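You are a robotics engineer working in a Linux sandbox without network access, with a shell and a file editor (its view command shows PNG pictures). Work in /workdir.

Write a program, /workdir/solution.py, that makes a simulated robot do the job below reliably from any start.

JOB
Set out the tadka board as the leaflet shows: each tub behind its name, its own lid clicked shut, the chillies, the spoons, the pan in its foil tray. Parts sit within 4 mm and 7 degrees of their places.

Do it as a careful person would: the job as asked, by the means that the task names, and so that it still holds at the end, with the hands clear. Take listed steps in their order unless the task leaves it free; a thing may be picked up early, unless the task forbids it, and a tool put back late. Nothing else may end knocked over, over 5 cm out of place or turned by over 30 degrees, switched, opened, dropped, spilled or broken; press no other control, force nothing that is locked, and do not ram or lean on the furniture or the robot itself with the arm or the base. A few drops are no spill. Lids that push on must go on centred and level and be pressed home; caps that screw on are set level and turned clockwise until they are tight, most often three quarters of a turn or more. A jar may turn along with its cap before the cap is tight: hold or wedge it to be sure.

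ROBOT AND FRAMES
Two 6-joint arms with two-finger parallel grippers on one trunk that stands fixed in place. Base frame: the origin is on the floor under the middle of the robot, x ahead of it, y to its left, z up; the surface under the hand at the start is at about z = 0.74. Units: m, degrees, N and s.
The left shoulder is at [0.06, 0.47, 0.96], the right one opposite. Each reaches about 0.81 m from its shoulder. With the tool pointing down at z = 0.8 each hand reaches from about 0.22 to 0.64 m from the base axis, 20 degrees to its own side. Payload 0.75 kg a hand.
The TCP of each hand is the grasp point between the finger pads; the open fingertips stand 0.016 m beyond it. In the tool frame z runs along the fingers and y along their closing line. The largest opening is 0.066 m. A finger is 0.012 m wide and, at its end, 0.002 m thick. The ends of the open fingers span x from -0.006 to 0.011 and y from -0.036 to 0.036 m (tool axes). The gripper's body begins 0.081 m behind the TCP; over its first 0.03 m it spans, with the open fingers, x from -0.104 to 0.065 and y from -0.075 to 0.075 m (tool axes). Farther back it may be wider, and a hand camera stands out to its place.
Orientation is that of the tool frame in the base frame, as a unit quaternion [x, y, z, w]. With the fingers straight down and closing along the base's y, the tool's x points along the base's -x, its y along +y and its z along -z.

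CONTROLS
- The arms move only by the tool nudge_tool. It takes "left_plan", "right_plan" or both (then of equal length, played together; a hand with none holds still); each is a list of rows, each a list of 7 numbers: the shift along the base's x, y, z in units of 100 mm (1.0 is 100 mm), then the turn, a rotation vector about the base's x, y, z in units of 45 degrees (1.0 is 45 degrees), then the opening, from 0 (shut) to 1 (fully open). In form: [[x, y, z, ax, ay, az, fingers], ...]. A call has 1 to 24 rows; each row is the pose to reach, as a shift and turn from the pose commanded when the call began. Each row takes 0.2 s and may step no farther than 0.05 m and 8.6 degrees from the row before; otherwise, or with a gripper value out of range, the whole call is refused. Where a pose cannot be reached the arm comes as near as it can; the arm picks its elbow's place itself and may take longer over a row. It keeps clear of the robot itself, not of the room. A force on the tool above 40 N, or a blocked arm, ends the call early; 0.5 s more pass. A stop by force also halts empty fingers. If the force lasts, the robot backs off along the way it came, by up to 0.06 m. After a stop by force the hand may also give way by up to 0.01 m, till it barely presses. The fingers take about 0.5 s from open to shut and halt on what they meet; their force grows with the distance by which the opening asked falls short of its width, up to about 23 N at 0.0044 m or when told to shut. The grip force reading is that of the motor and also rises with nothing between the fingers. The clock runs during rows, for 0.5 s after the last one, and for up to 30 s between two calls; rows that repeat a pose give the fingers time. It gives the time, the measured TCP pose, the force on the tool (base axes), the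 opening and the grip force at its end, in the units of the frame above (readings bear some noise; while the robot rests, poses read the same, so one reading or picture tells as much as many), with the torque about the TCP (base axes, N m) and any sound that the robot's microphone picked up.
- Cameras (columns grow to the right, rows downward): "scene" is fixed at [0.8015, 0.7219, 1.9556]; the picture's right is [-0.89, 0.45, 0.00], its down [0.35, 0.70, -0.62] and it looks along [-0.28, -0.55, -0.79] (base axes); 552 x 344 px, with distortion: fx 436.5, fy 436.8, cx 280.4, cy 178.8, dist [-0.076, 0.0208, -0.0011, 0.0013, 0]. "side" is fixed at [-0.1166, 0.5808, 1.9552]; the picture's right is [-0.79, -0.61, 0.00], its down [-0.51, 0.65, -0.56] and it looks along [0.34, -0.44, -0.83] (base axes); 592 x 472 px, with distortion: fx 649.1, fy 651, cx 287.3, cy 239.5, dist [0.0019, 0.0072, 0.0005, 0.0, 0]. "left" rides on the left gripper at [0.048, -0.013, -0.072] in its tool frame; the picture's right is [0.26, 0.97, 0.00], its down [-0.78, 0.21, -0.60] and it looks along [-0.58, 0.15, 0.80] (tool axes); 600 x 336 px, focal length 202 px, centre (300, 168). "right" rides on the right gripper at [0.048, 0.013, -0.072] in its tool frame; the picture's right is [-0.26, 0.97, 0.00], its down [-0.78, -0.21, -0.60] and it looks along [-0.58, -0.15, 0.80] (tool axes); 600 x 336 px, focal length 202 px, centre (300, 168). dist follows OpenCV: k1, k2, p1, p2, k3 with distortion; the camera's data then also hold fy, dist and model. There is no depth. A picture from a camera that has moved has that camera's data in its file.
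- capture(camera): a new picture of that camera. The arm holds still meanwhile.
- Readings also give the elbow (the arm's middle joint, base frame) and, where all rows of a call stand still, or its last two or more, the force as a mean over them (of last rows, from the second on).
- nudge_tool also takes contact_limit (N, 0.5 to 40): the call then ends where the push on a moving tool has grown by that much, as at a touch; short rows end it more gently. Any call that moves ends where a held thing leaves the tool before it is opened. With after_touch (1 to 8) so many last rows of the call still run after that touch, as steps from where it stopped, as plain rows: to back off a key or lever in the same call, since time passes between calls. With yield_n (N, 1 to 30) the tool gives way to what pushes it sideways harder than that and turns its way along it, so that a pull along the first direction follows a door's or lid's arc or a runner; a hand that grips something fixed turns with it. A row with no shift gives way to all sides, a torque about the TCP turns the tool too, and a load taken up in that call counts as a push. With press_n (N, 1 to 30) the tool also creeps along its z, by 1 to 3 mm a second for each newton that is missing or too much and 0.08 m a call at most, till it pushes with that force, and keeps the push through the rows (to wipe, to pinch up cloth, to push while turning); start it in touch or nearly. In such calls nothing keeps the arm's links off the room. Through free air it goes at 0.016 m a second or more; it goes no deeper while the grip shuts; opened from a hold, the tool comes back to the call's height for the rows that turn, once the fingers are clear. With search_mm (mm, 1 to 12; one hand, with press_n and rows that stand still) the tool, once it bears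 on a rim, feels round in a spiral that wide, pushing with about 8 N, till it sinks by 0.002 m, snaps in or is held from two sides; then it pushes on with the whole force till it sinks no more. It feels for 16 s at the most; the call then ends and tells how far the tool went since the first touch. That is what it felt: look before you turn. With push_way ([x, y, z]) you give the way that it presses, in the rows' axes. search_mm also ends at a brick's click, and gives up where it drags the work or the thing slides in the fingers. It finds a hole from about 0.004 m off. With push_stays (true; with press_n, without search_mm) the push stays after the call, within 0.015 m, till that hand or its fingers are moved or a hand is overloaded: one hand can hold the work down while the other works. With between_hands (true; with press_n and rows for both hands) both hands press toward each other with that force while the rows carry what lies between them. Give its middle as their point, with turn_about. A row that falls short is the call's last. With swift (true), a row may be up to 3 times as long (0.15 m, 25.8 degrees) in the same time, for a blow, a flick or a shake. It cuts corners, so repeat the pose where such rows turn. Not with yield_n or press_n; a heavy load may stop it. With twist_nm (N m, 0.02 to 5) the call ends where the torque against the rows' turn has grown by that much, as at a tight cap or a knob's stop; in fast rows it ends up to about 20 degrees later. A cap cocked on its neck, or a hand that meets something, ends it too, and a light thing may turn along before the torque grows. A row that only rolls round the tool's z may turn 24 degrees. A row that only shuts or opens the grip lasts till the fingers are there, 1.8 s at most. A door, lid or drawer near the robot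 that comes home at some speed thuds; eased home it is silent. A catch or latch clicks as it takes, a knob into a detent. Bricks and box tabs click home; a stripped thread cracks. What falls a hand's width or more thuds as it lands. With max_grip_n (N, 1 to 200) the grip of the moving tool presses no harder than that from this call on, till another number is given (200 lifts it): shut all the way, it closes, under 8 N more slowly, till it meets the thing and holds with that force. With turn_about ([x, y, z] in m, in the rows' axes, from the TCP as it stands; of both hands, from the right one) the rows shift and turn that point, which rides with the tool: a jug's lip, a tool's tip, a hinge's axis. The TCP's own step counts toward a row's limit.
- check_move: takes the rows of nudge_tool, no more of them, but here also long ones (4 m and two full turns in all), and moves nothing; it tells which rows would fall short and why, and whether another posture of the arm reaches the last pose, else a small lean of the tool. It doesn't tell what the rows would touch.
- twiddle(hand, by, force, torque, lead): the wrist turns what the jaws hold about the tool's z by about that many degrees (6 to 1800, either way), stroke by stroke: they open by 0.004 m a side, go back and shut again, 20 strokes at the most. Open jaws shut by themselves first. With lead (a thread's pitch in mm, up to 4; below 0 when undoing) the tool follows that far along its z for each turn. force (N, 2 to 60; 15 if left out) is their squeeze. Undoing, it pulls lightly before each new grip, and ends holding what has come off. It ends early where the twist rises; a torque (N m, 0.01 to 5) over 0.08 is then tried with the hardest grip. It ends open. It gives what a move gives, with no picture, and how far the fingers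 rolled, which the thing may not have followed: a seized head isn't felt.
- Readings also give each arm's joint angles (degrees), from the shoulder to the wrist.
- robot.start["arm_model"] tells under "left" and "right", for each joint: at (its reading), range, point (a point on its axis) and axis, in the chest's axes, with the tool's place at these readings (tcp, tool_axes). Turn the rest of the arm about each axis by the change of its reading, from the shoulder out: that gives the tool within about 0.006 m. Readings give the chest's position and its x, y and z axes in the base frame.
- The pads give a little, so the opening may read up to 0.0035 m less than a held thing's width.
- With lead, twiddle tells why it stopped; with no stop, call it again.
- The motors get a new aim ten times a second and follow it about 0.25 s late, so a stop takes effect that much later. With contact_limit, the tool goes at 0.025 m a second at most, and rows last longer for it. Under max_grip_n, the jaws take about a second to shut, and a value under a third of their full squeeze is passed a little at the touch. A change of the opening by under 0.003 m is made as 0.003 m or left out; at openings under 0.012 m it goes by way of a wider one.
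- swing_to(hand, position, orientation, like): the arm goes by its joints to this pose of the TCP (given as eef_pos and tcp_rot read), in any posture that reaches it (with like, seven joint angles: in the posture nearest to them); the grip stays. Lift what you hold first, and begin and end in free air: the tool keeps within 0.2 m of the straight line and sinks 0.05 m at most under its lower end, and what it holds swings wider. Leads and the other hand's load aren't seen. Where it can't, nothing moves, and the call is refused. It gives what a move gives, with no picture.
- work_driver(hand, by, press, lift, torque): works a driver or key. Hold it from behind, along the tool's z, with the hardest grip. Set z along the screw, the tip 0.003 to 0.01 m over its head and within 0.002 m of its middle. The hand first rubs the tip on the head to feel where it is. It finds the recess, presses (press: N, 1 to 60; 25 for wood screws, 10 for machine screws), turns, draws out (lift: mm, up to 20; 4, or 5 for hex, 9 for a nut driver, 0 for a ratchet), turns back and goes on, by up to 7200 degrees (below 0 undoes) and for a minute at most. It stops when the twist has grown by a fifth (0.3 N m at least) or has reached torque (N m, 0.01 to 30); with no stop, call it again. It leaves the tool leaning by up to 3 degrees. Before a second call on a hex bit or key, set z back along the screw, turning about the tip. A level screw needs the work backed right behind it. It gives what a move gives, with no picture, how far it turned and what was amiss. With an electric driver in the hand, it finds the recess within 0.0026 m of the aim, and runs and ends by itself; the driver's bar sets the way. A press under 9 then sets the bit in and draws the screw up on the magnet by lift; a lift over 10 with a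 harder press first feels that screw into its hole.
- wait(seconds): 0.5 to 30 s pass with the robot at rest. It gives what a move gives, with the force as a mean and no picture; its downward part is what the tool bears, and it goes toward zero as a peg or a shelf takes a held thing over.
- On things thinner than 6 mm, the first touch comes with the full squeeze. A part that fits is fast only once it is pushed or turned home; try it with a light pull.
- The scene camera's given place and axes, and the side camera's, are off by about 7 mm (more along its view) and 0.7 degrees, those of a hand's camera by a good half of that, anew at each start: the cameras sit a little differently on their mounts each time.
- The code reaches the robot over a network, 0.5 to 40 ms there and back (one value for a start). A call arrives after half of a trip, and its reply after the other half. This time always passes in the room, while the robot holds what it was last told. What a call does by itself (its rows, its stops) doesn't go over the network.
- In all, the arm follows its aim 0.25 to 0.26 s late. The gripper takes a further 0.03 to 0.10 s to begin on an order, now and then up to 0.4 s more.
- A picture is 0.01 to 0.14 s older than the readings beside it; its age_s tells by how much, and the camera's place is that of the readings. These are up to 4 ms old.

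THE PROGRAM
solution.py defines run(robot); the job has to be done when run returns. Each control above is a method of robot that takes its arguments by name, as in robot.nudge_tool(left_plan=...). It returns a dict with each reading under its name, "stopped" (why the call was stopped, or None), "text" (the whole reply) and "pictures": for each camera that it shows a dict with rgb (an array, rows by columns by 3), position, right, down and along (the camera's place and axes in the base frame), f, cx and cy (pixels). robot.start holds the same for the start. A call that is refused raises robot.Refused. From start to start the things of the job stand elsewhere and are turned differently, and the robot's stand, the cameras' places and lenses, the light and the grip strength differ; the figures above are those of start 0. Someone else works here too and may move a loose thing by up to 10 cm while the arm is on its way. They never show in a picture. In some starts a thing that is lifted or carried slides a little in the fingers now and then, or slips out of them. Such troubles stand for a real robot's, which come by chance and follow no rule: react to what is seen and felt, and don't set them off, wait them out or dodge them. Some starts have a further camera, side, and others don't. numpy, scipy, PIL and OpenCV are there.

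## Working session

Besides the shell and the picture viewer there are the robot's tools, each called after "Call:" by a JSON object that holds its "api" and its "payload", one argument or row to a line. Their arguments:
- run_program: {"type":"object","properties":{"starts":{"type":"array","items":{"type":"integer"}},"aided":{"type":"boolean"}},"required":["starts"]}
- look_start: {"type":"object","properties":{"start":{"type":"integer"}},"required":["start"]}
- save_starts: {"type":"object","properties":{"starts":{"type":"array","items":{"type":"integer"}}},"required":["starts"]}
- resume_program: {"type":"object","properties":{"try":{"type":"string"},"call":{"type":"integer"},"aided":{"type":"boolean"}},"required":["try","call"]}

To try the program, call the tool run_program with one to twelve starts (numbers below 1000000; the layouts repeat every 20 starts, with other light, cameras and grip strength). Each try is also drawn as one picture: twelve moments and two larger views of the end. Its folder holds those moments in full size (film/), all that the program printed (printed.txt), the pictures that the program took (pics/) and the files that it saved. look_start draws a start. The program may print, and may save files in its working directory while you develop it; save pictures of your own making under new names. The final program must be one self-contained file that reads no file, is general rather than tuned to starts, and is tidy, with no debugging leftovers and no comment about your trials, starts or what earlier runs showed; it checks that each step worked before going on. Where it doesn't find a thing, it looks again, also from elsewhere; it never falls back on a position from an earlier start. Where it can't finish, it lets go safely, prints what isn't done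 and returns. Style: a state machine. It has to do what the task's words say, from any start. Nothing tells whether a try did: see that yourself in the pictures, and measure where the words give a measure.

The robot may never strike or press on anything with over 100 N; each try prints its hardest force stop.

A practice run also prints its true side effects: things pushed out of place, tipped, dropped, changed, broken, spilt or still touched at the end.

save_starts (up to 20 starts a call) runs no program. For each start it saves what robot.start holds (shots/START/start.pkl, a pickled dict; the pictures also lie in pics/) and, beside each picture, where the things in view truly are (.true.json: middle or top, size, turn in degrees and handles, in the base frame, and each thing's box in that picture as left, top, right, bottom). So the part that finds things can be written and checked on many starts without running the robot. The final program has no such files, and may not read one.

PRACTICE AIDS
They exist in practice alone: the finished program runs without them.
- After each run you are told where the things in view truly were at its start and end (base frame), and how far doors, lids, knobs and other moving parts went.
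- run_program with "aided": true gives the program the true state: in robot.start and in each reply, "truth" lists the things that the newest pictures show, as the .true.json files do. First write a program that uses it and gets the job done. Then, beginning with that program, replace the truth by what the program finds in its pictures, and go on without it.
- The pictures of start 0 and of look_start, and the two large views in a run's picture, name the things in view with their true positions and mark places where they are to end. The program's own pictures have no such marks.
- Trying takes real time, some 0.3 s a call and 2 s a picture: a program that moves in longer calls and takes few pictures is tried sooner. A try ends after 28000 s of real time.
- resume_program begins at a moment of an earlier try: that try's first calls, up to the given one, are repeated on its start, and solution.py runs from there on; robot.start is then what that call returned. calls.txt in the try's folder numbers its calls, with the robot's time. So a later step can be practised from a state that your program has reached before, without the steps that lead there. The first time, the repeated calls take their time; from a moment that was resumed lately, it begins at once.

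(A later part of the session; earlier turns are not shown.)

```bash
cd /workdir; cat src/30_arm.py
```

```text
# ----------------------------------------------------------------------------------------------
# The arms: where they truly are, and how to bring their soft joints to a pose.
# ----------------------------------------------------------------------------------------------
def kalman(covariance, jacobian, miss, noise):
    """The correction of a filter's state for one measurement, and the covariance after it."""
    gain = np.linalg.solve(jacobian @ covariance @ jacobian.T + noise, jacobian @ covariance).T
    keep = np.eye(len(covariance)) - gain @ jacobian
    return gain @ miss, keep @ covariance @ keep.T + gain @ noise @ gain.T


def lever(offset):
    """Carries a twist over to a point that lies this offset away."""
    matrix = np.eye(6)
    matrix[3:, :3] = np.cross(np.eye(3), offset).T
    return matrix


def read_tool(hand, reply):
    return pose(reply[hand + "_eef_pos"], Rotation.from_quat(reply[hand + "_tcp_rot"]).as_matrix())


def read_camera(picture):
    axes = np.array([picture["right"], picture["down"], picture["along"]]).T
    return pose(picture["position"], Rotation.from_matrix(axes).as_matrix())


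class Calibration:
    """Learns the errors of joint readings, arm bases and camera mounts, and where the board lies."""
    FIRST = {"left": 0, "right": 18}
    BOARD = slice(36, 39)

    def __init__(self, start):
        self.mounts = {hand: inverse(read_tool(hand, start)) @ read_camera(start["pictures"][hand])
                       for hand in SIDES}
        self.state = np.zeros(39)
        joints = np.array([0.9, 0.7, 0.7, 2.8, 1.0, 1.5]) * DEG
        base = np.r_[[0.3 * DEG] * 3, [1.5 * MM] * 3]
        mount = np.r_[[0.4 * DEG] * 3, 4 * MM, 4 * MM, 7 * MM]
        self.covariance = np.diag(np.r_[joints, base, mount, joints, base, mount, 1, 1, 1] ** 2)
        self.loosen_board(0.0)

    def errors(self, hand):
        """The joint offsets, the base's twist and the mount's twist."""
        return self.state[self.FIRST[hand]:][:18].reshape(3, 6)

    @property
    def board(self):
        x, y, yaw = self.state[self.BOARD]
        return pose([x, y, BOARD_TOP], rot_z(yaw))

    def loosen_board(self, shift, place=None):
        """Keeps what was learnt so far, but allows that the board has moved by about this much."""
        if place is not None:
            self.state[self.BOARD] = place[0, 3], place[1, 3], yaw_of(place)
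        self.covariance[self.BOARD, self.BOARD] += np.diag([shift, shift, shift / 0.15]) ** 2
        self.prior, self.information, self.sightings = self.state.copy(), np.linalg.inv(self.covariance), []

    def base(self, hand):
        return twisted(np.eye(4), self.errors(hand)[1], shoulder(hand))

    def tool(self, hand, q):
        return self.base(hand) @ forward(hand, q + self.errors(hand)[0])[0]

    def joints(self, hand, tool):
        return joints_for(hand, inverse(self.base(hand)) @ tool) - self.errors(hand)[0]

    def mount(self, hand):
        return twisted(self.mounts[hand], self.errors(hand)[2], self.mounts[hand][:3, 3])

    def camera(self, hand, q):
        return self.tool(hand, q) @ self.mount(hand)

    def camera_jacobian(self, hand, q, mount_only=False):
        tool, joints = forward(hand, q + self.errors(hand)[0])
        eye = self.camera(hand, q)[:3, 3]
        jacobian = np.zeros((6, len(self.state)))
        block = jacobian[:, self.FIRST[hand]:][:, :18]
        block[:, 12:] = np.kron(np.eye(2), tool[:3, :3])
        if not mount_only:
            block[:, :6] = lever(eye - tool[:3, 3]) @ joints
            block[:, 6:12] = lever(eye - shoulder(hand))
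            jacobian[:, self.BOARD] = -lever(eye - self.board[:3, 3])[:, [3, 4, 2]]
        return jacobian

    def doubt(self, hand, q):
        """The covariance of the camera's twist against the board."""
        jacobian = self.camera_jacobian(hand, q)
        return jacobian @ self.covariance @ jacobian.T

    def learn(self, view, fit, mount_only=False):
        """Takes in the board, or the hand's own fingers, as fitted in a view."""
        hand, q, carry = view.hand, view.q, lever(view.eye - fit.centre)
        noise = 2 * carry @ fit.covariance @ carry.T + spread(0.08 * DEG, 0.3 * MM)
        if not mount_only:
            miss = twist_between(self.camera(hand, q), self.board @ inverse(fit.place) @ view.camera)
            if miss @ np.linalg.solve(self.doubt(hand, q) + noise, miss) > 60:
                self.loosen_board(norm(miss[3:]) + 0.15 * norm(miss[:3]))
        else:
            turn = np.kron(np.eye(2), self.tool(hand, q)[:3, :3])
            noise = turn @ noise @ turn.T
        self.sightings.append((hand, q, mount_only, inverse(fit.place) @ view.camera, np.linalg.inv(noise)))
        for round_ in range(3):
            normal, pull = self.information.copy(), self.information @ (self.prior - self.state)
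            for hand, q, mount_only, camera, information in self.sightings:
                landmark = self.tool(hand, q) if mount_only else self.board
                miss = twist_between(self.camera(hand, q), landmark @ camera)
                trust = 1 / max(1.0, miss @ information @ miss / 20) if round_ else 1.0
                jacobian = self.camera_jacobian(hand, q, mount_only)
                normal += trust * jacobian.T @ information @ jacobian
                pull += trust * jacobian.T @ information @ miss
            self.covariance = np.linalg.inv(normal)
            self.state = self.state + self.covariance @ pull


class Servo:
    """Tracks the pose that an arm is told to hold, and how far each joint sags and trails behind it."""
    SAG = np.array([0.0, -1.0, -0.5, 0.0, 0.25, 0.0]) * DEG
    PLAY = np.array([0.1, 0.76, 0.47, 0.15, 0.2, 0.11]) * DEG
    STILL = 0.1 * DEG
    STIFFNESS = np.array([43.0, 265.0, 227.0, 10.0, 37.0, 10.0])

    def __init__(self, hand, q):
        self.hand = hand
        self.sag, self.play = self.SAG.copy(), self.PLAY.copy()
        self.aim = forward(hand, q + self.sag)[0]
        self.covariance = np.diag(np.r_[[0.7 * DEG] * 3, [4 * MM] * 3, 0.5 * self.PLAY, 0.2 * self.PLAY] ** 2)

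    def aim_for(self, q, change):
        """What to ask for so that the joints, moving by `change`, come to rest at q."""
        return forward(self.hand, q + self.sag + self.play * np.clip(change / self.STILL, -1, 1))[0]

    def bend(self, q, push):
        """How far the joints give when the tool pushes with this force."""
        return push @ forward(self.hand, q)[1][3:] / self.STIFFNESS

    def loosen(self, sag=0.0, aim=0.0):
        self.covariance += np.diag(np.r_[np.zeros(3), [aim] * 3, sag * self.PLAY, np.zeros(6)] ** 2)

    def lose_track(self, q):
        self.aim = forward(self.hand, q + self.sag)[0]
        self.loosen(aim=6 * MM)

    def learn(self, q, change, travel):
        """Takes in where the joints came to rest in free air after a last move by `change`."""
        self.loosen(sag=0.05 + 0.7 * math.sqrt(travel))
        lag = joints_for(self.hand, self.aim) - q - self.sag
        moved = np.abs(change) > 1.5 * self.STILL
        way = np.where(moved, np.sign(change), np.sign(lag))
        taut = moved | (np.abs(lag) > self.play)
        if np.abs(lag).max() > 4 * DEG:
            self.lose_track(q)
            return
        if not taut.any():
            return
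        per_twist = np.linalg.pinv(forward(self.hand, q)[1], 0.01)
        noise = per_twist @ spread(0.14 * DEG, 0.5 * MM) @ per_twist.T + np.eye(6) * (0.03 * DEG) ** 2
        jacobian = np.c_[-per_twist[:, :3] @ self.aim[:3, :3], -per_twist[:, 3:], np.eye(6), np.diag(way)]
        step, self.covariance = kalman(self.covariance, jacobian[taut], (lag - way * self.play)[taut],
                                       noise[np.ix_(taut, taut)])
        self.aim = pose(self.aim[:3, 3] + step[3:6], self.aim[:3, :3] @ from_rotvec(step[:3]))
        self.sag = self.sag + step[6:12]
        self.play = np.clip(self.play + step[12:], 0.4 * self.PLAY, 2 * self.PLAY)


def heading_of(hand, tool):
    """The tool's heading, counted so that the wrist needn't pass its stop between two headings."""
    x, y, _ = tool[:3, 3] - shoulder(hand)
    outward = math.atan2(y, x)
    return outward + wrap(yaw_of(tool[:3, :3] @ rot_y(math.pi)) - outward)


def between(hand, first, second, share):
    """A pose on the straight way between two, with heading and lean changing evenly."""
    headings = [heading_of(hand, tool) for tool in (first, second)]
    leans = [pose(tool[:3, 3], rot_z(-heading) @ tool[:3, :3]) for tool, heading in zip((first, second), headings)]
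    middle = blend(*leans, share)
    return pose(middle[:3, 3], rot_z(headings[0] + share * (headings[1] - headings[0])) @ middle[:3, :3])


def steps_along(hand, corners, stride):
    """Poses along the corners, at most a stride apart, that set out and arrive gently."""
    lengths = []
    for first, second in zip(corners, corners[1:]):
        turn = abs(heading_of(hand, second) - heading_of(hand, first))
        turn += abs(tilt_of(second) - tilt_of(first))
        twist = twist_between(first, second)
        lengths.append(max(norm(twist[3:]) / stride, max(turn, norm(twist[:3])) / min(6 * DEG, 5 * stride)))
    steps = []
    for first, second, length in zip(corners, corners[1:], lengths):
        count = math.ceil(length + 1) if length > 1 else 1
        pace = np.minimum(1.0, 0.5 * np.minimum(np.arange(count) + 1, count - np.arange(count)))
        steps += [between(hand, first, second, share) for share in np.cumsum(pace) / pace.sum()]
    return steps


class Setback(Exception):
    """A step has not worked."""


class Slip(Setback):
    """The held thing has shifted in the fingers, or left them."""


class Arm:
    """One arm, moved in true coordinates."""

    def __init__(self, robot, hand, calibration):
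        self.robot, self.hand, self.calibration = robot, hand, calibration
        self.clicked = False
        self.read(robot.start)
        self.servo = Servo(hand, self.q)
        self.opening = self.width

    def read(self, reply):
        side = -SIDES[self.hand]
        angles = np.radians(reply[self.hand + "_joint angles"])[[0, 1, 3, 4, 5, 6]] * [side, 1, 1, side, 1, side]
        tool, jacobian = forward(self.hand, angles)
        weights = np.r_[[0.7] * 3, [12.0] * 3]
        jacobian, miss = jacobian * weights[:, None], twist_between(tool, read_tool(self.hand, reply)) * weights
        self.q = angles + np.linalg.solve(jacobian.T @ jacobian + np.eye(6), jacobian.T @ miss)
        self.width, self.grip = reply[self.hand + "_gripper_width"], reply[self.hand + "_grip_force"]
        self.reply = reply
        self.clicked |= any(sound in str(reply.get("heard")) for sound in ("snap", "click"))

    @property
    def tool(self):
        return self.calibration.tool(self.hand, self.q)

    def joints(self, tools):
        return self.calibration.joints(self.hand, np.asarray(tools))

    def can_follow(self, tools):
        joints = self.joints(tools)
        return slack(joints).min() > 0 and np.abs(np.diff(joints, axis=0)).max(initial=0) < 40 * DEG

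    def aims_along(self, tools, push=NO_PUSH):
        joints = np.vstack([self.q, self.joints(tools)])
        changes = np.diff(joints, axis=0)
        for k in range(1, len(changes)):
            changes[k] += 0.7 * np.clip(changes[k - 1], -self.servo.STILL, self.servo.STILL)
        return [self.servo.aim_for(q + self.servo.bend(q, push), change)
                for q, change in zip(joints[1:], changes)], changes[-1]

    def rows(self, aims):
        share = min(1.0, self.opening / FULL_OPENING)
        twists = [twist_between(self.servo.aim, aim) for aim in aims]
        return [np.r_[twist[3:] / 0.1, twist[:3] / (45 * DEG), share].tolist() for twist in twists]

    def send(self, aims, **options):
        """Plays the aims in as many calls as they need."""
        spaced = [self.servo.aim]
        for aim in aims:
            last, twist = spaced[-1], twist_between(spaced[-1], aim)
            count = 1 + int(max(norm(twist[:3]) / (8.4 * DEG), norm(twist[3:]) / 0.048))
            spaced += [blend(last, aim, (k + 1) / count) for k in range(count)]
        del spaced[0]
        while spaced:
            count = min(24, len(spaced))
            while norm(to_rotvec(spaced[count - 1][:3, :3] @ self.servo.aim[:3, :3].T)) > 140 * DEG:
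                count -= 1
            batch, spaced = spaced[:count], spaced[count:]
            self.read(self.robot.nudge_tool(**{self.hand + "_plan": self.rows(batch)}, **options))
            self.servo.aim = batch[-1]
            self.check_reply()

    def check_reply(self):
        why = self.reply["stopped"] or "out of reach" * ("out of reach" in self.reply["text"])
        if why:
            self.servo.lose_track(self.q)
            raise (Slip if "left the tool" in why else Setback)(why)

    def move(self, *corners, stride=0.03, free=True, push=NO_PUSH):
        """Goes along straight lines through the corners. Unless `free`, the tool may touch things."""
        before, tools = self.q, steps_along(self.hand, [self.tool, *corners], stride)
        aims, change = self.aims_along(tools, push)
        self.send(aims)
        if free:
            if len(tools) <= 2:
                change = (self.q - before) * ((self.q - before) * change > 0)
            self.servo.learn(self.q, change, np.abs(self.q - before).max())

    def settle(self, target, sideways=0.7 * MM, height=1.2 * MM, tries=4):
        """Corrects the tool till it rests at the target, and tells whether it does."""
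        for left in range(tries, -1, -1):
            miss = twist_between(self.tool, target)
            if norm(miss[3:5]) < sideways and abs(miss[5]) < height and norm(miss[:3]) < 0.7 * DEG + sideways / 0.13:
                return True
            if left:
                self.move(target)
        return False

    def push_down(self, contact, force):
        """Presses straight down with about this force where the tool, at the pose `contact`, is borne."""
        q = self.joints(contact)
        bend = self.servo.bend(q, -force * UP)
        aim = self.servo.aim_for(q + bend, bend)
        self.send([blend(self.servo.aim, aim, 0.5), aim])

    def relax(self):
        """Asks for the pose that the tool has, so that it stops pushing on what it touches."""
        self.send([self.servo.aim_for(self.q, np.zeros(6))])

    def within_reach(self, tool):
        """The pose, or one close by and no lower that is clear of the joints' stops and of the stretched arm."""
        steps = np.vstack([np.eye(6), -np.eye(6)[:5]]) * np.repeat([2 * DEG, 6 * MM], 3)
        for _ in range(10):
            if slack(self.joints(tool)) < LEAST_SLACK:
                tool = max((twisted(tool, step, tool[:3, 3]) for step in steps), key=lambda to: slack(self.joints(to)))
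        return tool

    def limber_up(self):
        if slack(self.q) < LEAST_SLACK / 2:
            self.send([self.servo.aim_for(self.joints(self.within_reach(self.tool)), np.zeros(6))])

    def set_opening(self, opening, rows=1, **options):
        self.opening = opening
        self.send([self.servo.aim] * rows, **options)

    def nip(self, most):
        """Closes on a thin wall again and again till it is just held. The jaws stop up to a millimetre off
        what is asked, and squeeze with their whole force if the wall stops them much short of that."""
        wall = 4.5 * MM
        for attempt in range(36):
            opening = max(2.4 * MM, wall - (0.15 + 0.012 * attempt) * MM)
            with contextlib.suppress(Slip):
                self.set_opening((12 - attempt % 5) * MM, max_grip_n=200)
                self.set_opening(opening, rows=2)
            if self.grip > max(1.8, 3.0 - 0.06 * attempt):
                break
            wall = (wall + self.width) / 2 if self.grip > 0.8 else min(wall, self.width)
        with contextlib.suppress(Slip):
            self.set_opening(opening, max_grip_n=most)

    def picture(self):
        return self.robot.capture(camera=self.hand)["pictures"][self.hand]

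    def view(self, picture, q):
        """A picture that was taken at these joint angles, with the fingers left out."""
        view = View(picture, self.calibration.camera(self.hand, q), self.hand, q)
        cover_fingers(view, self.calibration.tool(self.hand, q), self.width)
        return view

    def calibrate_mount(self, pictures):
        view, fit = fit_fingers(pictures, self.calibration.mounts[self.hand])
        view.hand, view.q = self.hand, self.q
        if fit.share > 0.6:
            self.calibration.learn(view, fit, mount_only=True)


def move_together(arms, paths):
    """Takes both tools along their paths in step."""
    aims = [arm.aims_along(path)[0] for arm, path in zip(arms, paths)]
    for first in range(0, len(aims[0]), 24):
        batches = [some[first:first + 24] for some in aims]
        reply = arms[0].robot.nudge_tool(**{arm.hand + "_plan": arm.rows(batch) for arm, batch in zip(arms, batches)})
        for arm, batch in zip(arms, batches):
            arm.read(reply)
            arm.servo.aim = batch[-1]
        if reply["stopped"]:
            for arm in arms:
                arm.servo.lose_track(arm.q)
            return
```

```bash
cd /workdir; cat src/45_scene.py src/50_plan.py
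```

```text
TABLE_SOLID = Solid(pose((0.5, 0, 0)), (1.0, 2.0, TABLE))
TRUNK = Solid(pose((0, 0, TABLE)), (0.35, 1.3, 0.095))


class Scene:
    """What is known of the table: the board, the parts in the leaflet's order, and what they came on."""

    def __init__(self, calibration):
        self.calibration = calibration
        self.board, self.holder = Board("tadka board"), Holder("spoon holder")
        self.mats = [Mat("mat of the tubs"), Mat("mat of the pan")]
        self.tubs = [Tub(colour) for colour in WELLS]
        self.lids = [Lid(tub) for tub in self.tubs]
        self.chillies = [Chilli(f"{side} chilli", x) for side, x in zip(("left", "middle", "right"), GROOVES)]
        self.spoons = [Spoon("large spoon", SLOTS[0], 129.7, 20.7, 15.0),
                       Spoon("medium spoon", SLOTS[1], 117.6, 14.4, 10.3),
                       Spoon("small spoon", SLOTS[2], 106.2, 9.0, 6.0)]
        self.foil = Foil()
        self.pan = Pan(self.foil)
        middle_first = self.spoons[1:] + self.spoons[:1]
        self.steps = [self.tubs, self.lids, self.chillies, middle_first, [self.foil], [self.pan]]
        self.parts = [self.pan, self.foil, *self.tubs, *self.lids, *self.chillies, *self.spoons]
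        self.keep_out = [TRUNK]

    def loose_solids(self, *but):
        return [solid for thing in (*self.parts, self.holder) if thing not in but for solid in thing.solids()]

    def obstacles(self, *but):
        return self.loose_solids(*but) + self.board.solids()[2:] + self.keep_out

    def supports(self):
        return [TABLE_SOLID, *self.board.solids()[:1], *(solid for mat in self.mats for solid in mat.solids())]

    def blinds(self, thing):
        """What may hide the thing from a camera."""
        return self.loose_solids(thing) + self.board.solids()[::2]

    def on_board(self, place):
        return self.board.solids()[0].distance(place[:3, 3] * (1, 1, 0) + UP * (BOARD_TOP - 0.01)) < 0

    def board_moved(self, place):
        for part in self.parts:
            if part.place is not None and self.board.place is not None and self.on_board(part.place):
                part.place = place @ inverse(self.board.place) @ part.place
        self.board.place = place

    def watch_board(self, view):
        """Learns what the view tells of the board and the arm; tells whether it showed the board."""
        calibration, board, solids = self.calibration, self.board, self.loose_solids()
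        view.camera, fit = calibration.camera(view.hand, view.q), None
        if board.place is not None:
            doubt = 2 * calibration.doubt(view.hand, view.q) + spread(1 * DEG, 4 * MM)
            fit = fit_outline([view], board.shape, board.place, doubt, view.eye, 30, solids, 3)
            if fit.seen < (60 if fit.share > 0.8 else 120 if fit.share > 0.65 else 200):
                return False
        if fit is None or fit.share <= 0.65:
            fit = find(board, [view], [], TABLE_AREA if fit is None else area_round(board.centre, 0.14))
            if fit is None or fit.seen < 200:
                return False
            calibration.loosen_board(0.1, fit.place)
        calibration.learn(view, fit)
        view.camera = calibration.camera(view.hand, view.q)
        self.board_moved(calibration.board)
        return True

    def note(self, thing, place, views):
        """Records a fitted place; a tub's turn comes from its label, a standing spoon's from its holder."""
        if isinstance(thing, Tub):
            blinds = self.blinds(thing)
            turn = thing.label_turn(place, views_of(thing, place, views, blinds, 8), blinds)
            place = place @ pose(rotation=rot_z(turn))
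            if self.on_board(place):
                self.lids[self.tubs.index(thing)].goal[:2, 3] = (inverse(self.board.place) @ place)[:2, 3]
        elif isinstance(thing, Spoon) and clearance(place[:3, 3], self.holder.solids()) < 5 * MM:
            place = spun(place, wrap(2 * (yaw_of(self.holder.place) - yaw_of(place))) / 2, place[:3, 3])
        thing.place = place

    def search(self, thing, views, area):
        solids = self.board.solids() if thing is self.holder else self.blinds(thing)
        fit = find(thing, views, solids, area)
        if fit is not None:
            self.note(thing, fit.place, views)
        if isinstance(thing, Part) and (fit is None or self.on_board(fit.place)):
            found, thing.place = thing.place, self.board.place @ thing.goal
            if not self.refit(thing, views):
                thing.place = found

    def search_all(self, views):
        """Finds whatever is missing."""
        for part in self.parts:
            if part.place is None:
                self.search(part, views, TABLE_AREA)
        standing = [spoon for spoon in self.spoons if spoon.place is not None and tilt_of(spoon.place) < 20 * DEG]
        for thing, load in ((self.holder, standing), (self.mats[0], self.tubs + self.lids),
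                            (self.mats[1], [self.pan, self.foil, *self.chillies, *standing])):
            centres = [part.centre for part in load if part.place is not None and not self.on_board(part.place)]
            if thing.place is None and centres:
                self.search(thing, views, area_round(np.mean(centres, 0), 0.06))

    def fence_off(self):
        """Keeps the hands out of the space behind the work, where the leaflet leans."""
        back = max(apply(thing.place, thing.points)[:, 0].max()
                   for thing in (self.board, *self.parts) if thing.place is not None)
        self.keep_out = [TRUNK, Solid(pose((back + 0.11, 0, TABLE - 0.02), rot_y(18 * DEG)), (0.1, 0.55, 0.45))]

    def refit(self, thing, views):
        """Fits the thing near its known place, level or else askew; tells whether it is there."""
        solids, on_board = self.blinds(thing), self.on_board(thing.place)
        leeway = thing.leeway.copy()
        if on_board:
            leeway[5, 5] = (0.6 * MM) ** 2
        fits = [fit_thing(thing, thing.place, views, solids, 20, leeway + SLANT * (on_board and thing.large))]
        fits += [fit_thing(thing, self.board.place @ seat, views, solids, 0, leeway + SLANT)
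                 for seat in thing.seats if on_board]
        fit = best_turned(thing, max(fits, key=lambda fit: fit.merit), views, solids)
        if fit.share < 0.7 and (on_board or not thing.accepts(fit)):
            askew = fit_askew(thing, thing.place, views, solids)
            fit = askew if askew.merit > 1.4 * fit.merit and askew.share > 0.65 else fit
        if not thing.accepts(fit):
            return False
        self.note(thing, fit.place, views)
        return True

    def check_neighbours(self, part, view):
        """Brings the things round a part up to date; tells whether none of them is plainly gone."""
        all_there, level = True, spread([0, 0, 4 * DEG], [4 * MM, 4 * MM, 0])
        for thing in (self.holder, *self.parts):
            if thing is part or thing.place is None or self.on_board(thing.place):
                continue
            if norm(thing.centre - part.centre) < thing.reach + 0.08:
                whole = len(thing.shape(apply(inverse(thing.place), view.eye)))
                fit = fit_thing(thing, thing.place, [view], self.blinds(thing), 14, np.minimum(level, thing.leeway))
                if thing.accepts(fit) and fit.seen > 0.5 * whole:
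                    thing.place = fit.place
                elif fit.seen > 0.7 * whole and fit.share < 0.3:
                    thing.lose()
                    all_there = False
        return all_there


# ----------------------------------------------------------------------------------------------
# Planning: which hand takes a thing by which grasp, and along which way it goes.
# ----------------------------------------------------------------------------------------------
STANDOFF = 0.05


def room_at(tools, points, needs, solids):
    """For each tool pose, the least spare room between these points of the tool and the solids."""
    world = points @ np.swapaxes(tools[:, :3, :3], 1, 2) + tools[:, None, :3, 3]
    low, high = world.min((0, 1)), world.max((0, 1))
    near = [solid for solid in solids
            if norm(np.clip(solid.place[:3, 3], low, high) - solid.place[:3, 3]) < norm(solid.size) + 0.03]
    return (clearance(world, near) - needs).min(1)


def freedom(arm, tools):
    """From 0 (not at all) to 1, how freely the arm reaches these poses and those just above and behind."""
    stages = np.array([tools, backed(tools, STANDOFF), raised(tools, 0.06)])
    least = slack(arm.joints(stages)).min(0)
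    return np.minimum(1, least / (25 * DEG)) * (least > LEAST_SLACK) * (tools[..., 2, 2] < -0.35)


def ease(arm, tools, gape, supports, obstacles, wanted=True):
    """From 0 (impossible) to 1, how easily the arm takes or leaves something at each of these poses."""
    scores = freedom(arm, tools) * wanted
    able = np.flatnonzero(scores)
    if len(able):
        tools, gripper = tools[able], gripper_points(gape)
        room = np.min([room_at(stage, *gripper, obstacles) for stage in (tools, backed(tools, 0.02), raised(tools, 0.03))]
                      + [room_at(backed(tools, STANDOFF), *gripper_points(FULL_OPENING), obstacles)], 0)
        clear = (room > 0) & (room_at(tools, *gripper, supports) > 0)
        scores[able] *= clear * np.minimum(1, 0.3 + room / (10 * MM))
    return scores


def route(arm, start, target, solids, width, load=()):
    """The corners of the lowest clear way to the target, or None. load: points that the tool carries."""
    points, needs = gripper_points(width)
    sags = [2 * MM + 0.1 * norm(point - FINGERTIP) for point in load]
    points, needs = np.vstack([points, *load]), np.r_[needs, sags]
    for height in min(start[2, 3], target[2, 3]) + np.arange(0, 0.25, 0.01):
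        first, last = (raised(tool, max(0.0, height - tool[2, 3])) for tool in (start, target))
        middle = between(arm.hand, first, last, 0.5)
        outward = unit((middle[:3, 3] - shoulder(arm.hand)) * (1, 1, 0))
        for detour in [[]] + [[shifted(middle, outward * step)] for step in (0.05, -0.05, 0.1, -0.1, 0.16, -0.16)]:
            corners = [start, first, *detour, last, target]
            if arm.can_follow(steps_along(arm.hand, corners, 0.03)):
                level = np.array([first, *steps_along(arm.hand, corners[1:-1], 0.02)])
                if room_at(level, points, needs, solids).min() > 7 * MM:
                    return [corner for before, corner in zip(corners, corners[1:])
                            if norm(twist_between(before, corner)) > 2 * MM] or [target]
                break
    return None


def viewpoint(point, heading, lean, distance):
    """The tool's pose from which the camera sees the point just below the fingertips."""
    rotation = tool_rotation(heading, lean)
    return pose(point - rotation @ (CAMERA + distance * rot_y(-22 * DEG) @ UP), rotation)


@dataclass
class Transfer:
    """One hand's way with a part, between two places that are given in the board's frame."""
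    arm: Arm
    grasp: np.ndarray
    origin: np.ndarray
    target: np.ndarray


class Planner:
    """Finds the easiest way for a part to its goal, by way of another place if one grasp won't do."""
    GOOD = 0.25

    def __init__(self, scene, arms, part):
        self.scene, self.arms, self.part = scene, arms, part
        self.supports, self.obstacles = scene.supports(), scene.obstacles(part, part.base)

    def eases(self, place, wanted=(True, True)):
        return np.array([ease(arm, place @ self.part.tools, self.part.gape, self.supports, self.obstacles, want)
                         for arm, want in zip(self.arms, wanted)])

    def final_eases(self, goal, wanted=(True, True)):
        liking = self.part.grasp_liking(inverse(self.scene.board.place) @ goal)
        return liking * self.eases(raised(goal, max(0.0, self.part.drop)), [want & (liking > 0) for want in wanted])

    def joined(self, first, second):
        return np.minimum(first, second) ** 0.7 * np.maximum(first, second) ** 0.3 * self.part.liking

    def turns_of(self, place, count):
        return [spun(place, k * 2 * math.pi / count, apply(place, self.part.middle)) for k in range(count)]

    def goals(self):
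        goal = self.scene.board.place @ self.part.goal
        return self.turns_of(goal, 16 if self.part.large else 8) if self.part.any_yaw else [goal]

    def stations(self):
        """Places where the part could be set down to take it anew."""
        part = self.part
        if isinstance(part, RoundPart):
            return self.turns_of(part.place, 12)[1:] + (self.turns_of(self.goals()[0], 12) if not part.any_yaw else [])
        rest = min(part.rests, key=lambda rest: norm(rest.attitude[2, :3] - part.place[2, :3]))
        if rest.hidden > 0:
            return []
        places = [pose(apply(mat.place, (x, y, 9 * MM))) @ rest.attitude for mat in self.scene.mats
                  if mat.place is not None for x in np.arange(-2, 3) * 0.045 for y in np.arange(-2, 3) * 0.03]
        return [place for spot in places if clearance(apply(spot, part.middle), self.obstacles) > 0.03
                for place in self.turns_of(spot, 12) if self.has_room(place)]

    def has_room(self, place):
        points = apply(place, self.part.load)
        under = points * (1, 1, 0) + UP * (MAT_TOP - 1 * MM)
        return clearance(points, self.obstacles).min() > 12 * MM and clearance(under, self.supports[2:]).max() < 0

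    def options(self):
        """Pairs of a target and how well each arm's grasps serve on the way by it."""
        here = self.eases(self.part.place)
        liked = here * self.part.liking
        wanted = liked > 0.5 * liked.max() if self.part.any_yaw else here > 0
        options = [(goal, self.joined(here, self.final_eases(goal, wanted))) for goal in self.goals()]
        if max(scores.max() for _, scores in options) < self.GOOD:
            ends = np.max([self.final_eases(goal) for goal in self.goals()], 0)
            for station in self.stations():
                there = self.eases(station, (here > 0) | (ends > 0))
                options.append((station, 0.5 * np.minimum(self.joined(here, there), self.joined(there, ends).max())))
        return options

    def plan(self):
        options, part = self.options(), self.part
        scores = np.array([scores for _, scores in options])
        for flat in np.argsort(-scores, axis=None)[:30]:
            option, hand, grasp = np.unravel_index(flat, scores.shape)
            arm, tool, target = self.arms[hand], part.tools[grasp], options[option][0]
            if scores.flat[flat] > 0 and route(arm, part.place @ tool, target @ tool, self.supports + self.obstacles,
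                                               part.girth, apply(inverse(tool), part.load)):
                to_board = inverse(self.scene.board.place)
                return Transfer(arm, tool, to_board @ part.place, to_board @ target)
        return None
```

```bash
cd /workdir; cat src/40_find.py src/55_drag.py; cat dev/part.sh dev/calls.py dev/moves.py dev/trace.py
```

```text
# ----------------------------------------------------------------------------------------------
# Finding a thing anywhere on the table.
# ----------------------------------------------------------------------------------------------
TABLE_AREA = np.array([[0.18, -0.62], [0.82, 0.62]])
SIGHT = 0.45
SLANT = spread([7 * DEG, 7 * DEG, 0], 5 * MM)


def area_round(point, reach):
    return np.clip([point[:2] - reach, point[:2] + reach], *TABLE_AREA)


def clearance(points, solids):
    return np.min([solid.distance(points) for solid in solids] + [np.ones(points.shape[:-1])], 0)


def likely_places(thing, views, solids, rest, height, area, count):
    """The poses, lying in this way, at which the thing's outline best agrees with the views."""
    xs, ys = (np.arange(low, high + thing.grain, thing.grain) for low, high in area.T)
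    grid = np.stack(np.meshgrid(xs, ys, [height], indexing="ij"), -1).reshape(-1, 3)
    vacant = clearance(grid + UP * apply(rest.attitude, thing.middle)[2], solids) > 0
    yaws = np.arange(rest.yaws) * rest.period / rest.yaws
    outline = thing.shape(thing.typical_eye).placed(rest.attitude)
    outline = outline[outline.points[:, 2] >= rest.hidden].thinned(30 + round(200 * thing.reach))
    few = outline.thinned(7)
    total, weight = np.zeros((2, len(grid), len(yaws)), np.float32)
    for view in views:
        slopes = view.slopes(outline.paint, 0.5 * thing.grain / MM)
        offsets = view.eye - grid
        distances = np.linalg.norm(offsets, axis=1)
        ahead = vacant & (-offsets @ view.camera[:3, 2] > 0.4 * distances) & (distances < SIGHT + thing.reach)
        cells, turns = np.nonzero(ahead[:, None] & (total > 0.15 * (weight - 0.6)))
        for first in range(0, len(cells), 8000):
            cell, turn = cells[first:first + 8000], turns[first:first + 8000]
            facing = np.arctan2(offsets[cell, 1], offsets[cell, 0]) if rest.yaws == 1 else yaws[turn]
            agreed, seen = sweep(view, slopes, few, grid[cell], facing)
            hopeful = agreed > 0.17 * seen
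            agreed[hopeful], seen[hopeful] = sweep(view, slopes, outline, grid[cell[hopeful]], facing[hopeful])
            nearness = np.minimum(1, (0.25 + thing.reach) / distances[cell]) ** 2
            total[cell, turn] += agreed * nearness
            weight[cell, turn] += seen * nearness
    scores = (total - 0.2 * weight) / (weight.max(1, keepdims=True) + 1)
    best = peaks_of(scores.max(1).reshape(len(xs), -1), count)
    return [pose(grid[cell], rot_z(yaws[scores[cell].argmax()])) @ rest.attitude
            for cell in best if scores[cell].max() > 0]


def views_of(thing, place, views, solids, count):
    """The views that show most of the thing from nearest."""
    points = apply(place, thing.shape(thing.typical_eye).thinned(24).points)
    worth = [view.sees(points, solids).mean() / norm(view.eye - points.mean(0)) for view in views]
    return [views[k] for k in np.argsort(worth)[::-1][:count] if worth[k] > 0.3 / (SIGHT + thing.reach)]


def fit_thing(thing, guess, views, solids, search=0, leeway=None):
    """Fits a thing that rests about as guessed."""
    views = views_of(thing, guess, views, solids, 5)
    if not views:
        return Fit(guess, guess[:3, 3])
    return fit_outline(views, thing.shape, guess, thing.leeway if leeway is None else leeway,
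                       apply(guess, thing.middle), search, solids, tries=2)


def fit_askew(thing, guess, views, solids):
    """Fits a thing that may lean to any side."""
    leans = np.vstack([np.zeros(3), 12 * DEG * bearings(np.arange(6) * 60 * DEG)])
    guesses = [twisted(guess, np.r_[lean, 0, 0, 0], apply(guess, thing.middle)) for lean in leans]
    return max((fit_thing(thing, guess, views, solids, 16, thing.leeway + SLANT) for guess in guesses),
               key=lambda fit: fit.merit)


def best_turned(thing, fit, views, solids):
    """Where a fit leaves something to be desired, the best of it and of those that look much like it."""
    turns = thing.lookalikes if fit.share < 0.8 else ()
    return max([fit, *(fit_thing(thing, fit.place @ pose(rotation=rot_z(turn * DEG)), views, solids) for turn in turns)],
               key=lambda fit: fit.merit)


def find(thing, views, solids, area):
    """The fit of the thing if the views show it in this area, else None."""
    def worth(fit):
        return fit.matched / (fit.seen + 60) * min(1, 2 * fit.painted)

    doubtful = []
    for rest in thing.rests:
        for height in rest.heights:
            fits = []
            for guess in likely_places(thing, views, solids, rest, height, area, 6):
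                socket = [Solid(pose(guess[:3, 3]), (0.03, 0.03, rest.hidden))] if rest.hidden > 0 else []
                fits.append(fit_thing(thing, guess, views, solids + socket, 12 if thing.grain > 8 * MM else 0))
            if fits and thing.accepts(max(fits, key=worth)):
                return best_turned(thing, max(fits, key=worth), views, solids)
            doubtful += fits
    fits = [fit_askew(thing, fit.place, views, solids) for fit in sorted(doubtful, key=worth)[-2:]
            if isinstance(thing, Part)]
    return max((fit for fit in fits if thing.accepts(fit) and fit.share > 0.65), key=worth, default=None)


class BoardPlanner:
    """Finds where the board is best worked on, and how both hands slide it there."""
    SQUARE = rot_z(-math.pi / 2)
    RIM = np.vstack([Outline().rectangle(-0.145, 0.145, -0.13, 0.13, -0.022, 0.012).points, *Board.clouds])

    def __init__(self, scene, arms):
        self.scene, self.arms = scene, arms
        self.supports = [scene.supports()[0], *scene.supports()[2:]]
        self.obstacles = scene.loose_solids() + scene.keep_out
        feet = [apply(thing.place, thing.clouds[0]) for thing in (scene.board, *scene.mats, *scene.parts)
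                if thing.place is not None]
        self.nearest = np.vstack(feet)[:, 0].min() + 0.1

    def handiness(self, board):
        """The mean share of its grasps by which a part reaches its goal; less if the board may overhang."""
        shares, pan = [], self.scene.pan
        if TRUNK.distance(np.vstack([apply(board @ pan.goal, pan.points), apply(board, self.RIM)])).min() < 18 * MM:
            return 0.0
        for part in self.scene.parts:
            if part.place is not None and not part.any_yaw:
                arm = min(self.arms, key=lambda arm: norm(part.centre - shoulder(arm.hand)))
                shares.append(freedom(arm, board @ part.goal @ part.tools) @ part.liking / part.liking.sum())
        overhang = max(0.0, self.nearest - board[0, 3])
        return math.exp(np.mean(np.log(np.array(shares or [1.0]) + 0.002)) - overhang / 0.1)

    def room(self, places):
        return room_at(np.array(places), self.RIM, 0.0, self.obstacles + self.supports[1:])

    def way_to(self, target):
        """The board's poses on a clear way to the target, turning where there is most room, or None."""
        start = self.scene.board.place
        pivots = target[:3, 3] + [(x, y, 0) for x in (0.0, 0.03) for y in np.arange(-15, 16) * 4 * MM]
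        turning = np.min([self.room([pose(pivot, blend(start, target, share)[:3, :3]) for pivot in pivots])
                          for share in np.linspace(0, 1, 13)], 0)
        pivot = pivots[turning.argmax()]
        for corners in ([start, target], [start, pose(pivot, start[:3, :3]), pose(pivot, target[:3, :3]), target]):
            way = [start]
            for first, second in zip(corners, corners[1:]):
                twist = twist_between(first, second)
                count = math.ceil(max(norm(twist[3:]) / (7 * MM), norm(twist[:3]) / (2.5 * DEG)))
                way += [blend(first, second, (k + 1) / count) for k in range(count)]
            room = self.room(way)
            if room.min() > min(room[0], 0.0) - 4 * MM:
                return way
        return None

    def way(self):
        """The way to a clearly handier place, or None if there is none."""
        start = self.scene.board.place
        places = [pose((x, y, BOARD_TOP), rotation) for rotation in (self.SQUARE, start[:3, :3])
                  for x in self.nearest + np.arange(-2, 8) * 0.018 for y in np.arange(-12, 9) * 0.01]
        places = [place for place, room in zip(places, self.room(places)) if room > 3 * MM]
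        scores = [self.handiness(place) for place in places]
        least = 1.25 * self.handiness(start)
        for k in np.argsort(scores)[::-1]:
            way = self.way_to(places[k]) if scores[k] > least else None
            if way:
                return way
        return None

    def grips(self, way):
        """A grasp for each hand, and the part of the way that they can go; None if there are none."""
        board, chosen = self.scene.board, []
        marks = sorted({*range(0, len(way), 4), len(way) - 1})
        for arm in self.arms:
            scores = [np.ones(len(board.tools))]
            for mark in marks:
                rail = board.body[2].placed(way[mark])
                scores.append(np.minimum(scores[-1], ease(arm, way[mark] @ board.tools, board.gape, self.supports,
                                                          self.obstacles + [rail], scores[-1] > 0)))
            chosen.append(np.array(scores[1:]) * board.liking)
        points = gripper_points(board.gape)[0][::3]
        for reached in range(len(marks) - 1, 0, -1):
            scores = np.minimum.outer(chosen[0][reached], chosen[1][reached])
            for flat in np.argsort(-scores, axis=None)[:np.count_nonzero(scores)]:
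                left, right = (board.tools[k] for k in np.unravel_index(flat, scores.shape))
                gaps = apply(left, points)[:, None] - apply(right, points)
                if norm(left[:3, 3] - right[:3, 3]) > 0.18 and np.linalg.norm(gaps, axis=-1).min() > 0.06:
                    return (left, right), way[:marks[reached] + 1]
        return None
#!/bin/bash
# part.sh RUN pattern : log blocks of states whose header matches the pattern
awk -v p="$2" '/^[A-Z]/{on=($0~p)} on' /workdir/runs/$1*/log.txt | grep -v "left the tool\|^CARRY\|^SET_DOWN\|^CHECK\|^APPROACH" | sed -E 's/(ok|FAIL) ([0-9.]+\/[0-9]+ ){4,}/\1 ... /; s/ +/ /g; s/ board [0-9.]+\/[0-9]+//' | cut -c1-${3:-170}
"""calls.py RUN a b [thing]: per-call readings"""
from util import *
run,a,b=sys.argv[1],int(sys.argv[2]),int(sys.argv[3]); names=sys.argv[4:]
L=pickle.load(open(glob.glob(f'/workdir/runs/{run}*/log.pkl')[0],'rb'))
for i in range(a,min(b+1,len(L))):
    n,k,r=L[i]
    if n=='capture': print(i,'capture'); continue
    o=[]
    for h in ('left','right'):
        if k.get(h+'_plan') is not None:
            p=np.array(k[h+'_plan']); o+=[h[0],len(p),'d',(p[-1,:3]*100).round(1),'pos',(np.array(r[h+'_eef_pos'])*1000).round(1),'F',r[h+'_contact_force'],'w %.1f g %.1f'%(r[h+'_gripper_width']*1000,r[h+'_grip_force'])]
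    for t in r.get('truth') or []:
        if any(m in t['name'] for m in names): o+=[(np.array(t['centre'])*1000).round(),t['yaw'],t['tilt']]
    print(i,*o,(r.get('stopped') or '')[:40],r.get('heard') or '')
"""moves.py RUN [names]: when things truly moved while not being the current part"""
from util import *
run=sys.argv[1]; L=pickle.load(open(glob.glob(f'/workdir/runs/{run}*/log.pkl')[0],'rb'))
import re
heads=[(int(m.group(3)),m.group(1),m.group(2).strip()) for l in open(glob.glob(f'/workdir/runs/{run}*/log.txt')[0]) if (m:=re.match(r'([A-Z_]+) (.*?)#(\d+)',l))]
last={}; n=0
for i,(nm,k,r) in enumerate(L):
    h=([x for x in heads if x[0]<i] or [(0,'','')])[-1]; out=[]
    for t in r.get('truth') or []:
        key=t['name']; c=np.array(t['centre'])*1000
        if 'chilli' in key: continue
        if key in last:
            c0,y0,t0=last[key]; d=norm(c-c0); dy=wrap((t['yaw']-y0)*DEG)/DEG
            own=h[2] and set(h[2].split())<=set(key.split())|{'tray'} or (h[1]=='BRING_BOARD' and 'board' in key)
            if (d>4 or abs(dy)>4) and not own: out.append(f"{key.split()[0 if 'spoon' in key or 'tub' in key else -1]} {d:.0f}mm {dy:.0f}d")
            if not (d>4 or abs(dy)>4 or own): continue
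        last[key]=(c,t['yaw'],t['tilt'])
    if out and n<int(sys.argv[2] if len(sys.argv)>2 else 14): n+=1; print(i,h[1],h[2],'|',', '.join(out[:4]),f'+{len(out)-4}' if len(out)>4 else '')

# ---- development only: tracing -------------------------------------------------------------
import pickle, time, traceback, copy
_F=open('log.txt','w'); _SNAP=[]; _REC=[]; _J=[None]; _FITS=[]
np.set_printoptions(precision=1,suppress=True,linewidth=200)
import builtins
def _log(*a): builtins.print(*a,file=_F,flush=True)
import io,zlib
class _P(pickle.Pickler):
    def persistent_id(s,o):
        if isinstance(o,Rec): return '@robot'
        if isinstance(o,type) and o.__module__==__name__: return o.__name__
        if isinstance(o,dict) and 'pictures' in o: return ('@reply',{k:v for k,v in o.items() if k!='pictures'})
def _dumps(o): b=io.BytesIO(); _P(b).dump(o); return zlib.compress(b.getvalue(),1)
def _loads(b,robot):
    u=pickle.Unpickler(io.BytesIO(zlib.decompress(b))) if 0 else type('U',(pickle.Unpickler,),{'persistent_load':lambda s,p: robot if p=='@robot' else p[1] if isinstance(p,tuple) else globals()[p]})(io.BytesIO(zlib.decompress(b)))
    return u.load()
def _fmt(tw): return f"r{(tw[:3]/DEG).round(1)} s{(tw[3:]/MM).round(1)}"
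def _wrap(cls,name,after):
    f=getattr(cls,name)
    def g(s,*a,**k):
        before=after(s,None,None,*a,**k); r=f(s,*a,**k)
        try: after(s,before if before is not None else True,r,*a,**k)
        except Exception as e: _log('  trace',name,repr(e)[:60])
        return r
    setattr(cls,name,g)
_fo=fit_outline
def fit_outline(*a,**k):
    r=_fo(*a,**k); _FITS.append(r); del _FITS[:-30]; return r
def _state(name):
    f=getattr(Job,name)
    def g(s):
        R=s.robot; c=time.process_time()
        if name in('choose','plan'):
            _SNAP.append((len(R.log)-1,len(_REC),name,_dumps(s.__dict__)))
        if name!='choose': _log(f"{name.upper()} {s.part.name if s.part else ''} #{len(R.log)-1} t{max(a.reply['time'] for a in s.arms):.0f}")
        try: r=f(s)
        except Exception as e: _log('  !!',type(e).__name__,str(e)[:80]); raise
        if name=='plan' and r is State.APPROACH:
            t=s.transfer; tl=s.part.place@t.grasp; m=twist_between(s.part.goal,t.target)
            _log(f"  {t.arm.hand} head {heading_of(t.arm.hand,tl)/DEG:.0f}->{heading_of(t.arm.hand,s.scene.board.place@t.target@t.grasp)/DEG:.0f} lean {180-tilt_of(tl)/DEG:.0f}{'' if tl[2,0]<=0 else 'neg'} off {norm(m[3:])/MM:.0f}mm {norm(m[:3])/DEG:.0f}d cpu {time.process_time()-c:.1f}")
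        if name in('survey','find'): _log('  missing',[t.name for t in (*s.scene.parts,s.scene.holder,*s.scene.mats) if t.place is None],f'cpu {time.process_time()-c:.0f}')
        if name in('survey','bring_board') and s.scene.board.place is not None: b=s.scene.board.place; _log(f"  board {b[0,3]:.3f} {b[1,3]:.3f} {yaw_of(b)/DEG:.1f} cpu {time.process_time()-c:.0f}")
        if name=='grasp': _log(f"  w {s.transfer.arm.width/MM:.1f} g {s.transfer.arm.reply[s.transfer.arm.hand+'_grip_force']}")
        return r
    setattr(Job,name,g)
for _n in State:
    if _n is not State.END: _state(_n.name.lower())
def _pic(s,b,r):
    if b is not None: j=_J[0]; _REC.append(dict(hand=s.hand,q=s.q.copy(),width=s.width,call=len(j.robot.log)-1,part=j.part.name if j.part else None,held=None if j.held is None else j.held.copy(),taken=j.taken))
_wrap(Arm,'picture',_pic)
def _look(s,b,r,arm):
    if b is not None: _REC[-1].update(camera=r.camera.copy(),tool=arm.tool,board=s.scene.board.place,places={t.name:t.place for t in (*s.scene.parts,s.scene.holder)})
_wrap(Job,'look',_look)
def _refit(s,b,r,thing,views):
    if b is None: _FITS.clear(); return thing.place
    d=twist_between(b,thing.place); m=twist_between(thing.goal,inverse(s.board.place)@thing.place)
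    _log(f"  refit {thing.name} p{len(_REC)} {'ok' if r else 'FAIL'}",' '.join(f'{f.share:.2f}/{f.seen}' for f in _FITS),'change',_fmt(d),*(['miss',_fmt(m)] if s.on_board(thing.place) else []),f'legible {thing.legible}' if isinstance(thing,Tub) else '')
_wrap(Scene,'refit',_refit)
def _held(s,b,r,*a,**k):
    if b is None: _FITS.clear()
    if b is not None: f=max((f for f in _FITS if norm(f.centre-apply(s.transfer.arm.tool,FINGERTIP))<.03),key=lambda f:f.merit); d=twist_between(s.taken@pose(inverse(s.taken)[:3,:3]@(FINGERTIP-s.taken[:3,3])),s.held@pose(inverse(s.taken)[:3,:3]@(FINGERTIP-s.taken[:3,3]))); _log(f"  held p{len(_REC)} {f.share:.2f}/{f.seen}",_fmt(d),f"w {s.transfer.arm.width/MM:.1f} board {_FITS[0].share:.2f}/{_FITS[0].seen}",f'legible {s.part.legible}' if isinstance(s.part,Tub) else '')
_wrap(Job,'see_held',_held)
def _lower(s,b,r,nudge):
    if b is not None: _log(f"  lower {nudge/MM} -> {r/MM:.1f}",_fmt(twist_between(s.way_in()[-1],s.transfer.arm.tool)),s.transfer.arm.reply[s.transfer.arm.hand+'_contact_force'])
_wrap(Job,'lower',_lower)
def _push(s,b,r,contact,force):
    if b is not None: _log(f"  push {force}",_fmt(twist_between(contact,s.tool)),s.reply[s.hand+'_contact_force'],s.reply.get('heard') or '')
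_wrap(Arm,'push_down',_push)
def _read(s,b,r,reply):
    if b is not None and (reply.get("stopped") or reply.get("heard") not in(None,"snap")): _log("  EVENT",s.hand,(reply.get("stopped") or "").replace("; the commanded pose is now the measured one","")[-60:],reply.get('heard'))
_wrap(Arm,'read',_read)
def _loosen(s,b,r,shift,place=None):
    if b is not None and shift>1.1*MM: _log(f'  loosen {shift/MM:.1f}')
_wrap(Calibration,'loosen_board',_loosen)
def _lose(s,b,r):
    if b is None and s.place is not None: _log('  LOST',s.name)
_wrap(Thing,'lose',_lose)
def _note(s,b,r,thing,views,area):
    if b is not None and _J[0].part is not None: _log('  search',thing.name,None if thing.place is None else (thing.place[:3,3]/MM).round(),'' if thing.place is None else f'tilt {tilt_of(thing.place)/DEG:.0f}')
_wrap(Scene,'search',_note)
def _REFRESH(s):
    new=Scene(s.calibration)
    for a,b in zip(s.scene.parts+[s.scene.board],new.parts+[new.board]):
        for k in ('goal','seats','tools','liking','body','load','points','middle','reach','clouds','rests'):
            if k in b.__dict__: setattr(a,k,getattr(b,k))
_init=Job.__init__; _run=run
def _newinit(s,robot):
    _J[0]=s
    if not globals().get('RESUME'): _init(s,robot)
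    else:
        import base64; s.__dict__.update(_loads(base64.b64decode(RESUME),robot)); _REFRESH(s)
        Job.survey=lambda s: State.CHOOSE
        for a in s.arms: a.grip=0.
Job.__init__=_newinit
def run(robot):
    R=Rec(robot); t0=time.time()
    try: _run(R)
    except Exception: _log(traceback.format_exc()); print(traceback.format_exc()[-600:])
    finally:
        _log(f'real {time.time()-t0:.0f}s'); R.dump(); pickle.dump(_REC,open('rec.pkl','wb')); pickle.dump(_SNAP,open('snap.pkl','wb'))
def _nip(s,b,r,*a):
    if b is None: return len(s.robot.log)
    _log('  nip',' '.join(f"{q[s.hand+'_gripper_width']/MM:.1f}/{q[s.hand+'_grip_force']:.1f}" for n,a,q in s.robot.log[b:][1::2]))
_wrap(Arm,'nip',_nip)
```

```bash
cd /workdir/dev; grep -n -B6 -A3 "blocked" ../runs/074_start52*/log.txt | sed -E 's/ +/ /g' | cut -c1-150 | head -50; echo ------; grep -n -B6 -A3 "blocked" ../runs/074_start55*/log.txt | sed -E 's/ +/ /g'| cut -c1-150 | head -40
```

```text
402- missing ['middle chilli'] cpu 11
403-PLAN right chilli #895 t1461
404- LOST right chilli
405- !! Setback no grasp will do
406-RECOVER right chilli #895 t1461
407-FIND right chilli #895 t1461
408: EVENT right stopped in row 13 (right hand): the arm was blocked None
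409: !! Setback stopped in row 13 (right hand): the arm was blocked; the commanded pose is now t
410-RECOVER right chilli #900 t1486
411-FIND right chilli #903 t1489
412: EVENT right stopped in row 12 (right hand): the arm was blocked None
413: !! Setback stopped in row 12 (right hand): the arm was blocked; the commanded pose is now t
414-RECOVER right chilli #906 t1495
415-FIND right chilli #909 t1498
416: EVENT right stopped in row 12 (right hand): the arm was blocked None
417: !! Setback stopped in row 12 (right hand): the arm was blocked; the commanded pose is now t
418-RECOVER right chilli #912 t1503
419-PLAN medium spoon #915 t1506
420- left head 1->-1 lean 35 off 0mm 0d cpu 0.2
------
557-PLAN foil tray #1149 t1856
558- right head 45->45 lean 20 off 0mm 90d cpu 0.4
559-APPROACH foil tray #1149 t1856
560- refit foil tray p329 FAIL 0.51/396 0.54/400 0.53/393 0.60/401 0.56/406 0.56/392 0.56/393 0.55/395 change r[0. 0. 0.] s[0. 0. 0.] 
561- LOST foil tray
562-FIND foil tray #1155 t1866
563: EVENT right stopped in row 12 (right hand): the arm was blocked None
564: !! Setback stopped in row 12 (right hand): the arm was blocked; the commanded pose is now t
565-RECOVER foil tray #1158 t1871
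566-FIND foil tray #1161 t1874
567: EVENT right stopped in row 11 (right hand): the arm was blocked None
568: !! Setback stopped in row 11 (right hand): the arm was blocked; the commanded pose is now t
569-RECOVER foil tray #1164 t1880
570: EVENT right stopped in row 3 (right hand): the arm was blocked None
571: !! Setback stopped in row 3 (right hand): the arm was blocked; the commanded pose is now th
572-RECOVER foil tray #1167 t1883
573-FIND foil tray #1170 t1886
574: EVENT right stopped in row 11 (right hand): the arm was blocked None
575: !! Setback stopped in row 11 (right hand): the arm was blocked; the commanded pose is now t
576-RECOVER foil tray #1173 t1891
577: EVENT right stopped in row 4 (right hand): the arm was blocked None
578: !! Setback stopped in row 4 (right hand): the arm was blocked; the commanded pose is now th
579-RECOVER foil tray #1176 t1894
580-INSPECT #1176 t1894
581- refit yellow lid p336 ok 0.92/76 change r[ 0. -0. -0.] s[ 1.9 -1. 0.4] miss r[ 0. 0. -45.] s[ 1.7 4.5 -1.7] 
```

```bash
cd /workdir/dev; head -12 ../runs/074_start74*/log.txt | cut -c1-170; python3 moves.py 074_start74 30; grep -n "!!\|EVENT" ../runs/074_start74*/log.txt | head -20 | cut -c1-140
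```

```text
SURVEY  #0 t0
  loosen 100.0
  missing [] cpu 36
  board 0.444 0.028 -1.7 cpu 36
BRING_BOARD  #47 t87
  loosen 8.0
  board 0.430 0.056 -67.8 cpu 2
BRING_BOARD  #78 t169
  loosen 8.0
  board 0.405 0.025 -87.6 cpu 2
BRING_BOARD  #104 t203
  board 0.405 0.025 -87.6 cpu 0
61 BRING_BOARD  | large 76mm 0d, medium 78mm 0d, small 77mm 0d, tray 75mm 0d +1
496 GRASP middle chilli | pan 0mm -4d 
507 SET_DOWN middle chilli | board 4mm 1d, hing 5mm 1d, cumin 5mm 2d, mustard 5mm 1d +1
762 GRASP small spoon | large 6mm 0d, tray 6mm 0d, pan 5mm 0d 
763 CARRY small spoon | board 26mm -3d, ghee 28mm -3d, hing 31mm -3d, cumin 26mm -3d +8
764 CARRY small spoon | large 264mm 34d, tray 25mm 22d, pan 45mm 14d 
766 SET_DOWN small spoon | large 27mm -4d, tray 8mm 6d, pan 11mm 3d 
767 SET_DOWN small spoon | large 6mm 1d 
771 RECOVER small spoon | large 9mm 0d 
839 FIND large spoon | medium 6mm 0d 
843 FIND large spoon | small 1mm 5d 
1135 COAX foil tray | board 5mm 0d, ghee 4mm -1d, hing 5mm 0d, cumin 4mm -1d +5
1295 COAX foil tray | medium 4mm 0d 
1822 COAX foil tray | board 4mm 0d, ghee 4mm 0d, cumin 5mm 0d, garlic 4mm 0d +4
1823 COAX foil tray | mustard 4mm 1d 
1858 COAX foil tray | hing 4mm 0d 
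271:  !! Setback no grasp will do
275:  !! Setback no grasp will do
286:  !! Setback no grasp will do
292:  !! Setback no grasp will do
295:  !! Setback no grasp will do
298:  !! Setback no grasp will do
301:  !! Setback no grasp will do
305:  !! Setback no grasp will do
312:  !! Setback no grasp will do
318:  !! Setback no grasp will do
321:  !! Setback no grasp will do
324:  !! Setback no grasp will do
327:  !! Setback no grasp will do
331:  !! Setback no grasp will do
342:  !! Setback no grasp will do
348:  !! Setback no grasp will do
351:  !! Setback no grasp will do
397:  EVENT left (left hand): the arm was blocked (hand on something outside) None
398:  !! Setback stopped in row 24 (left hand): the arm was blocked (hand on something outside); 
404:  !! Setback it has slipped out
```

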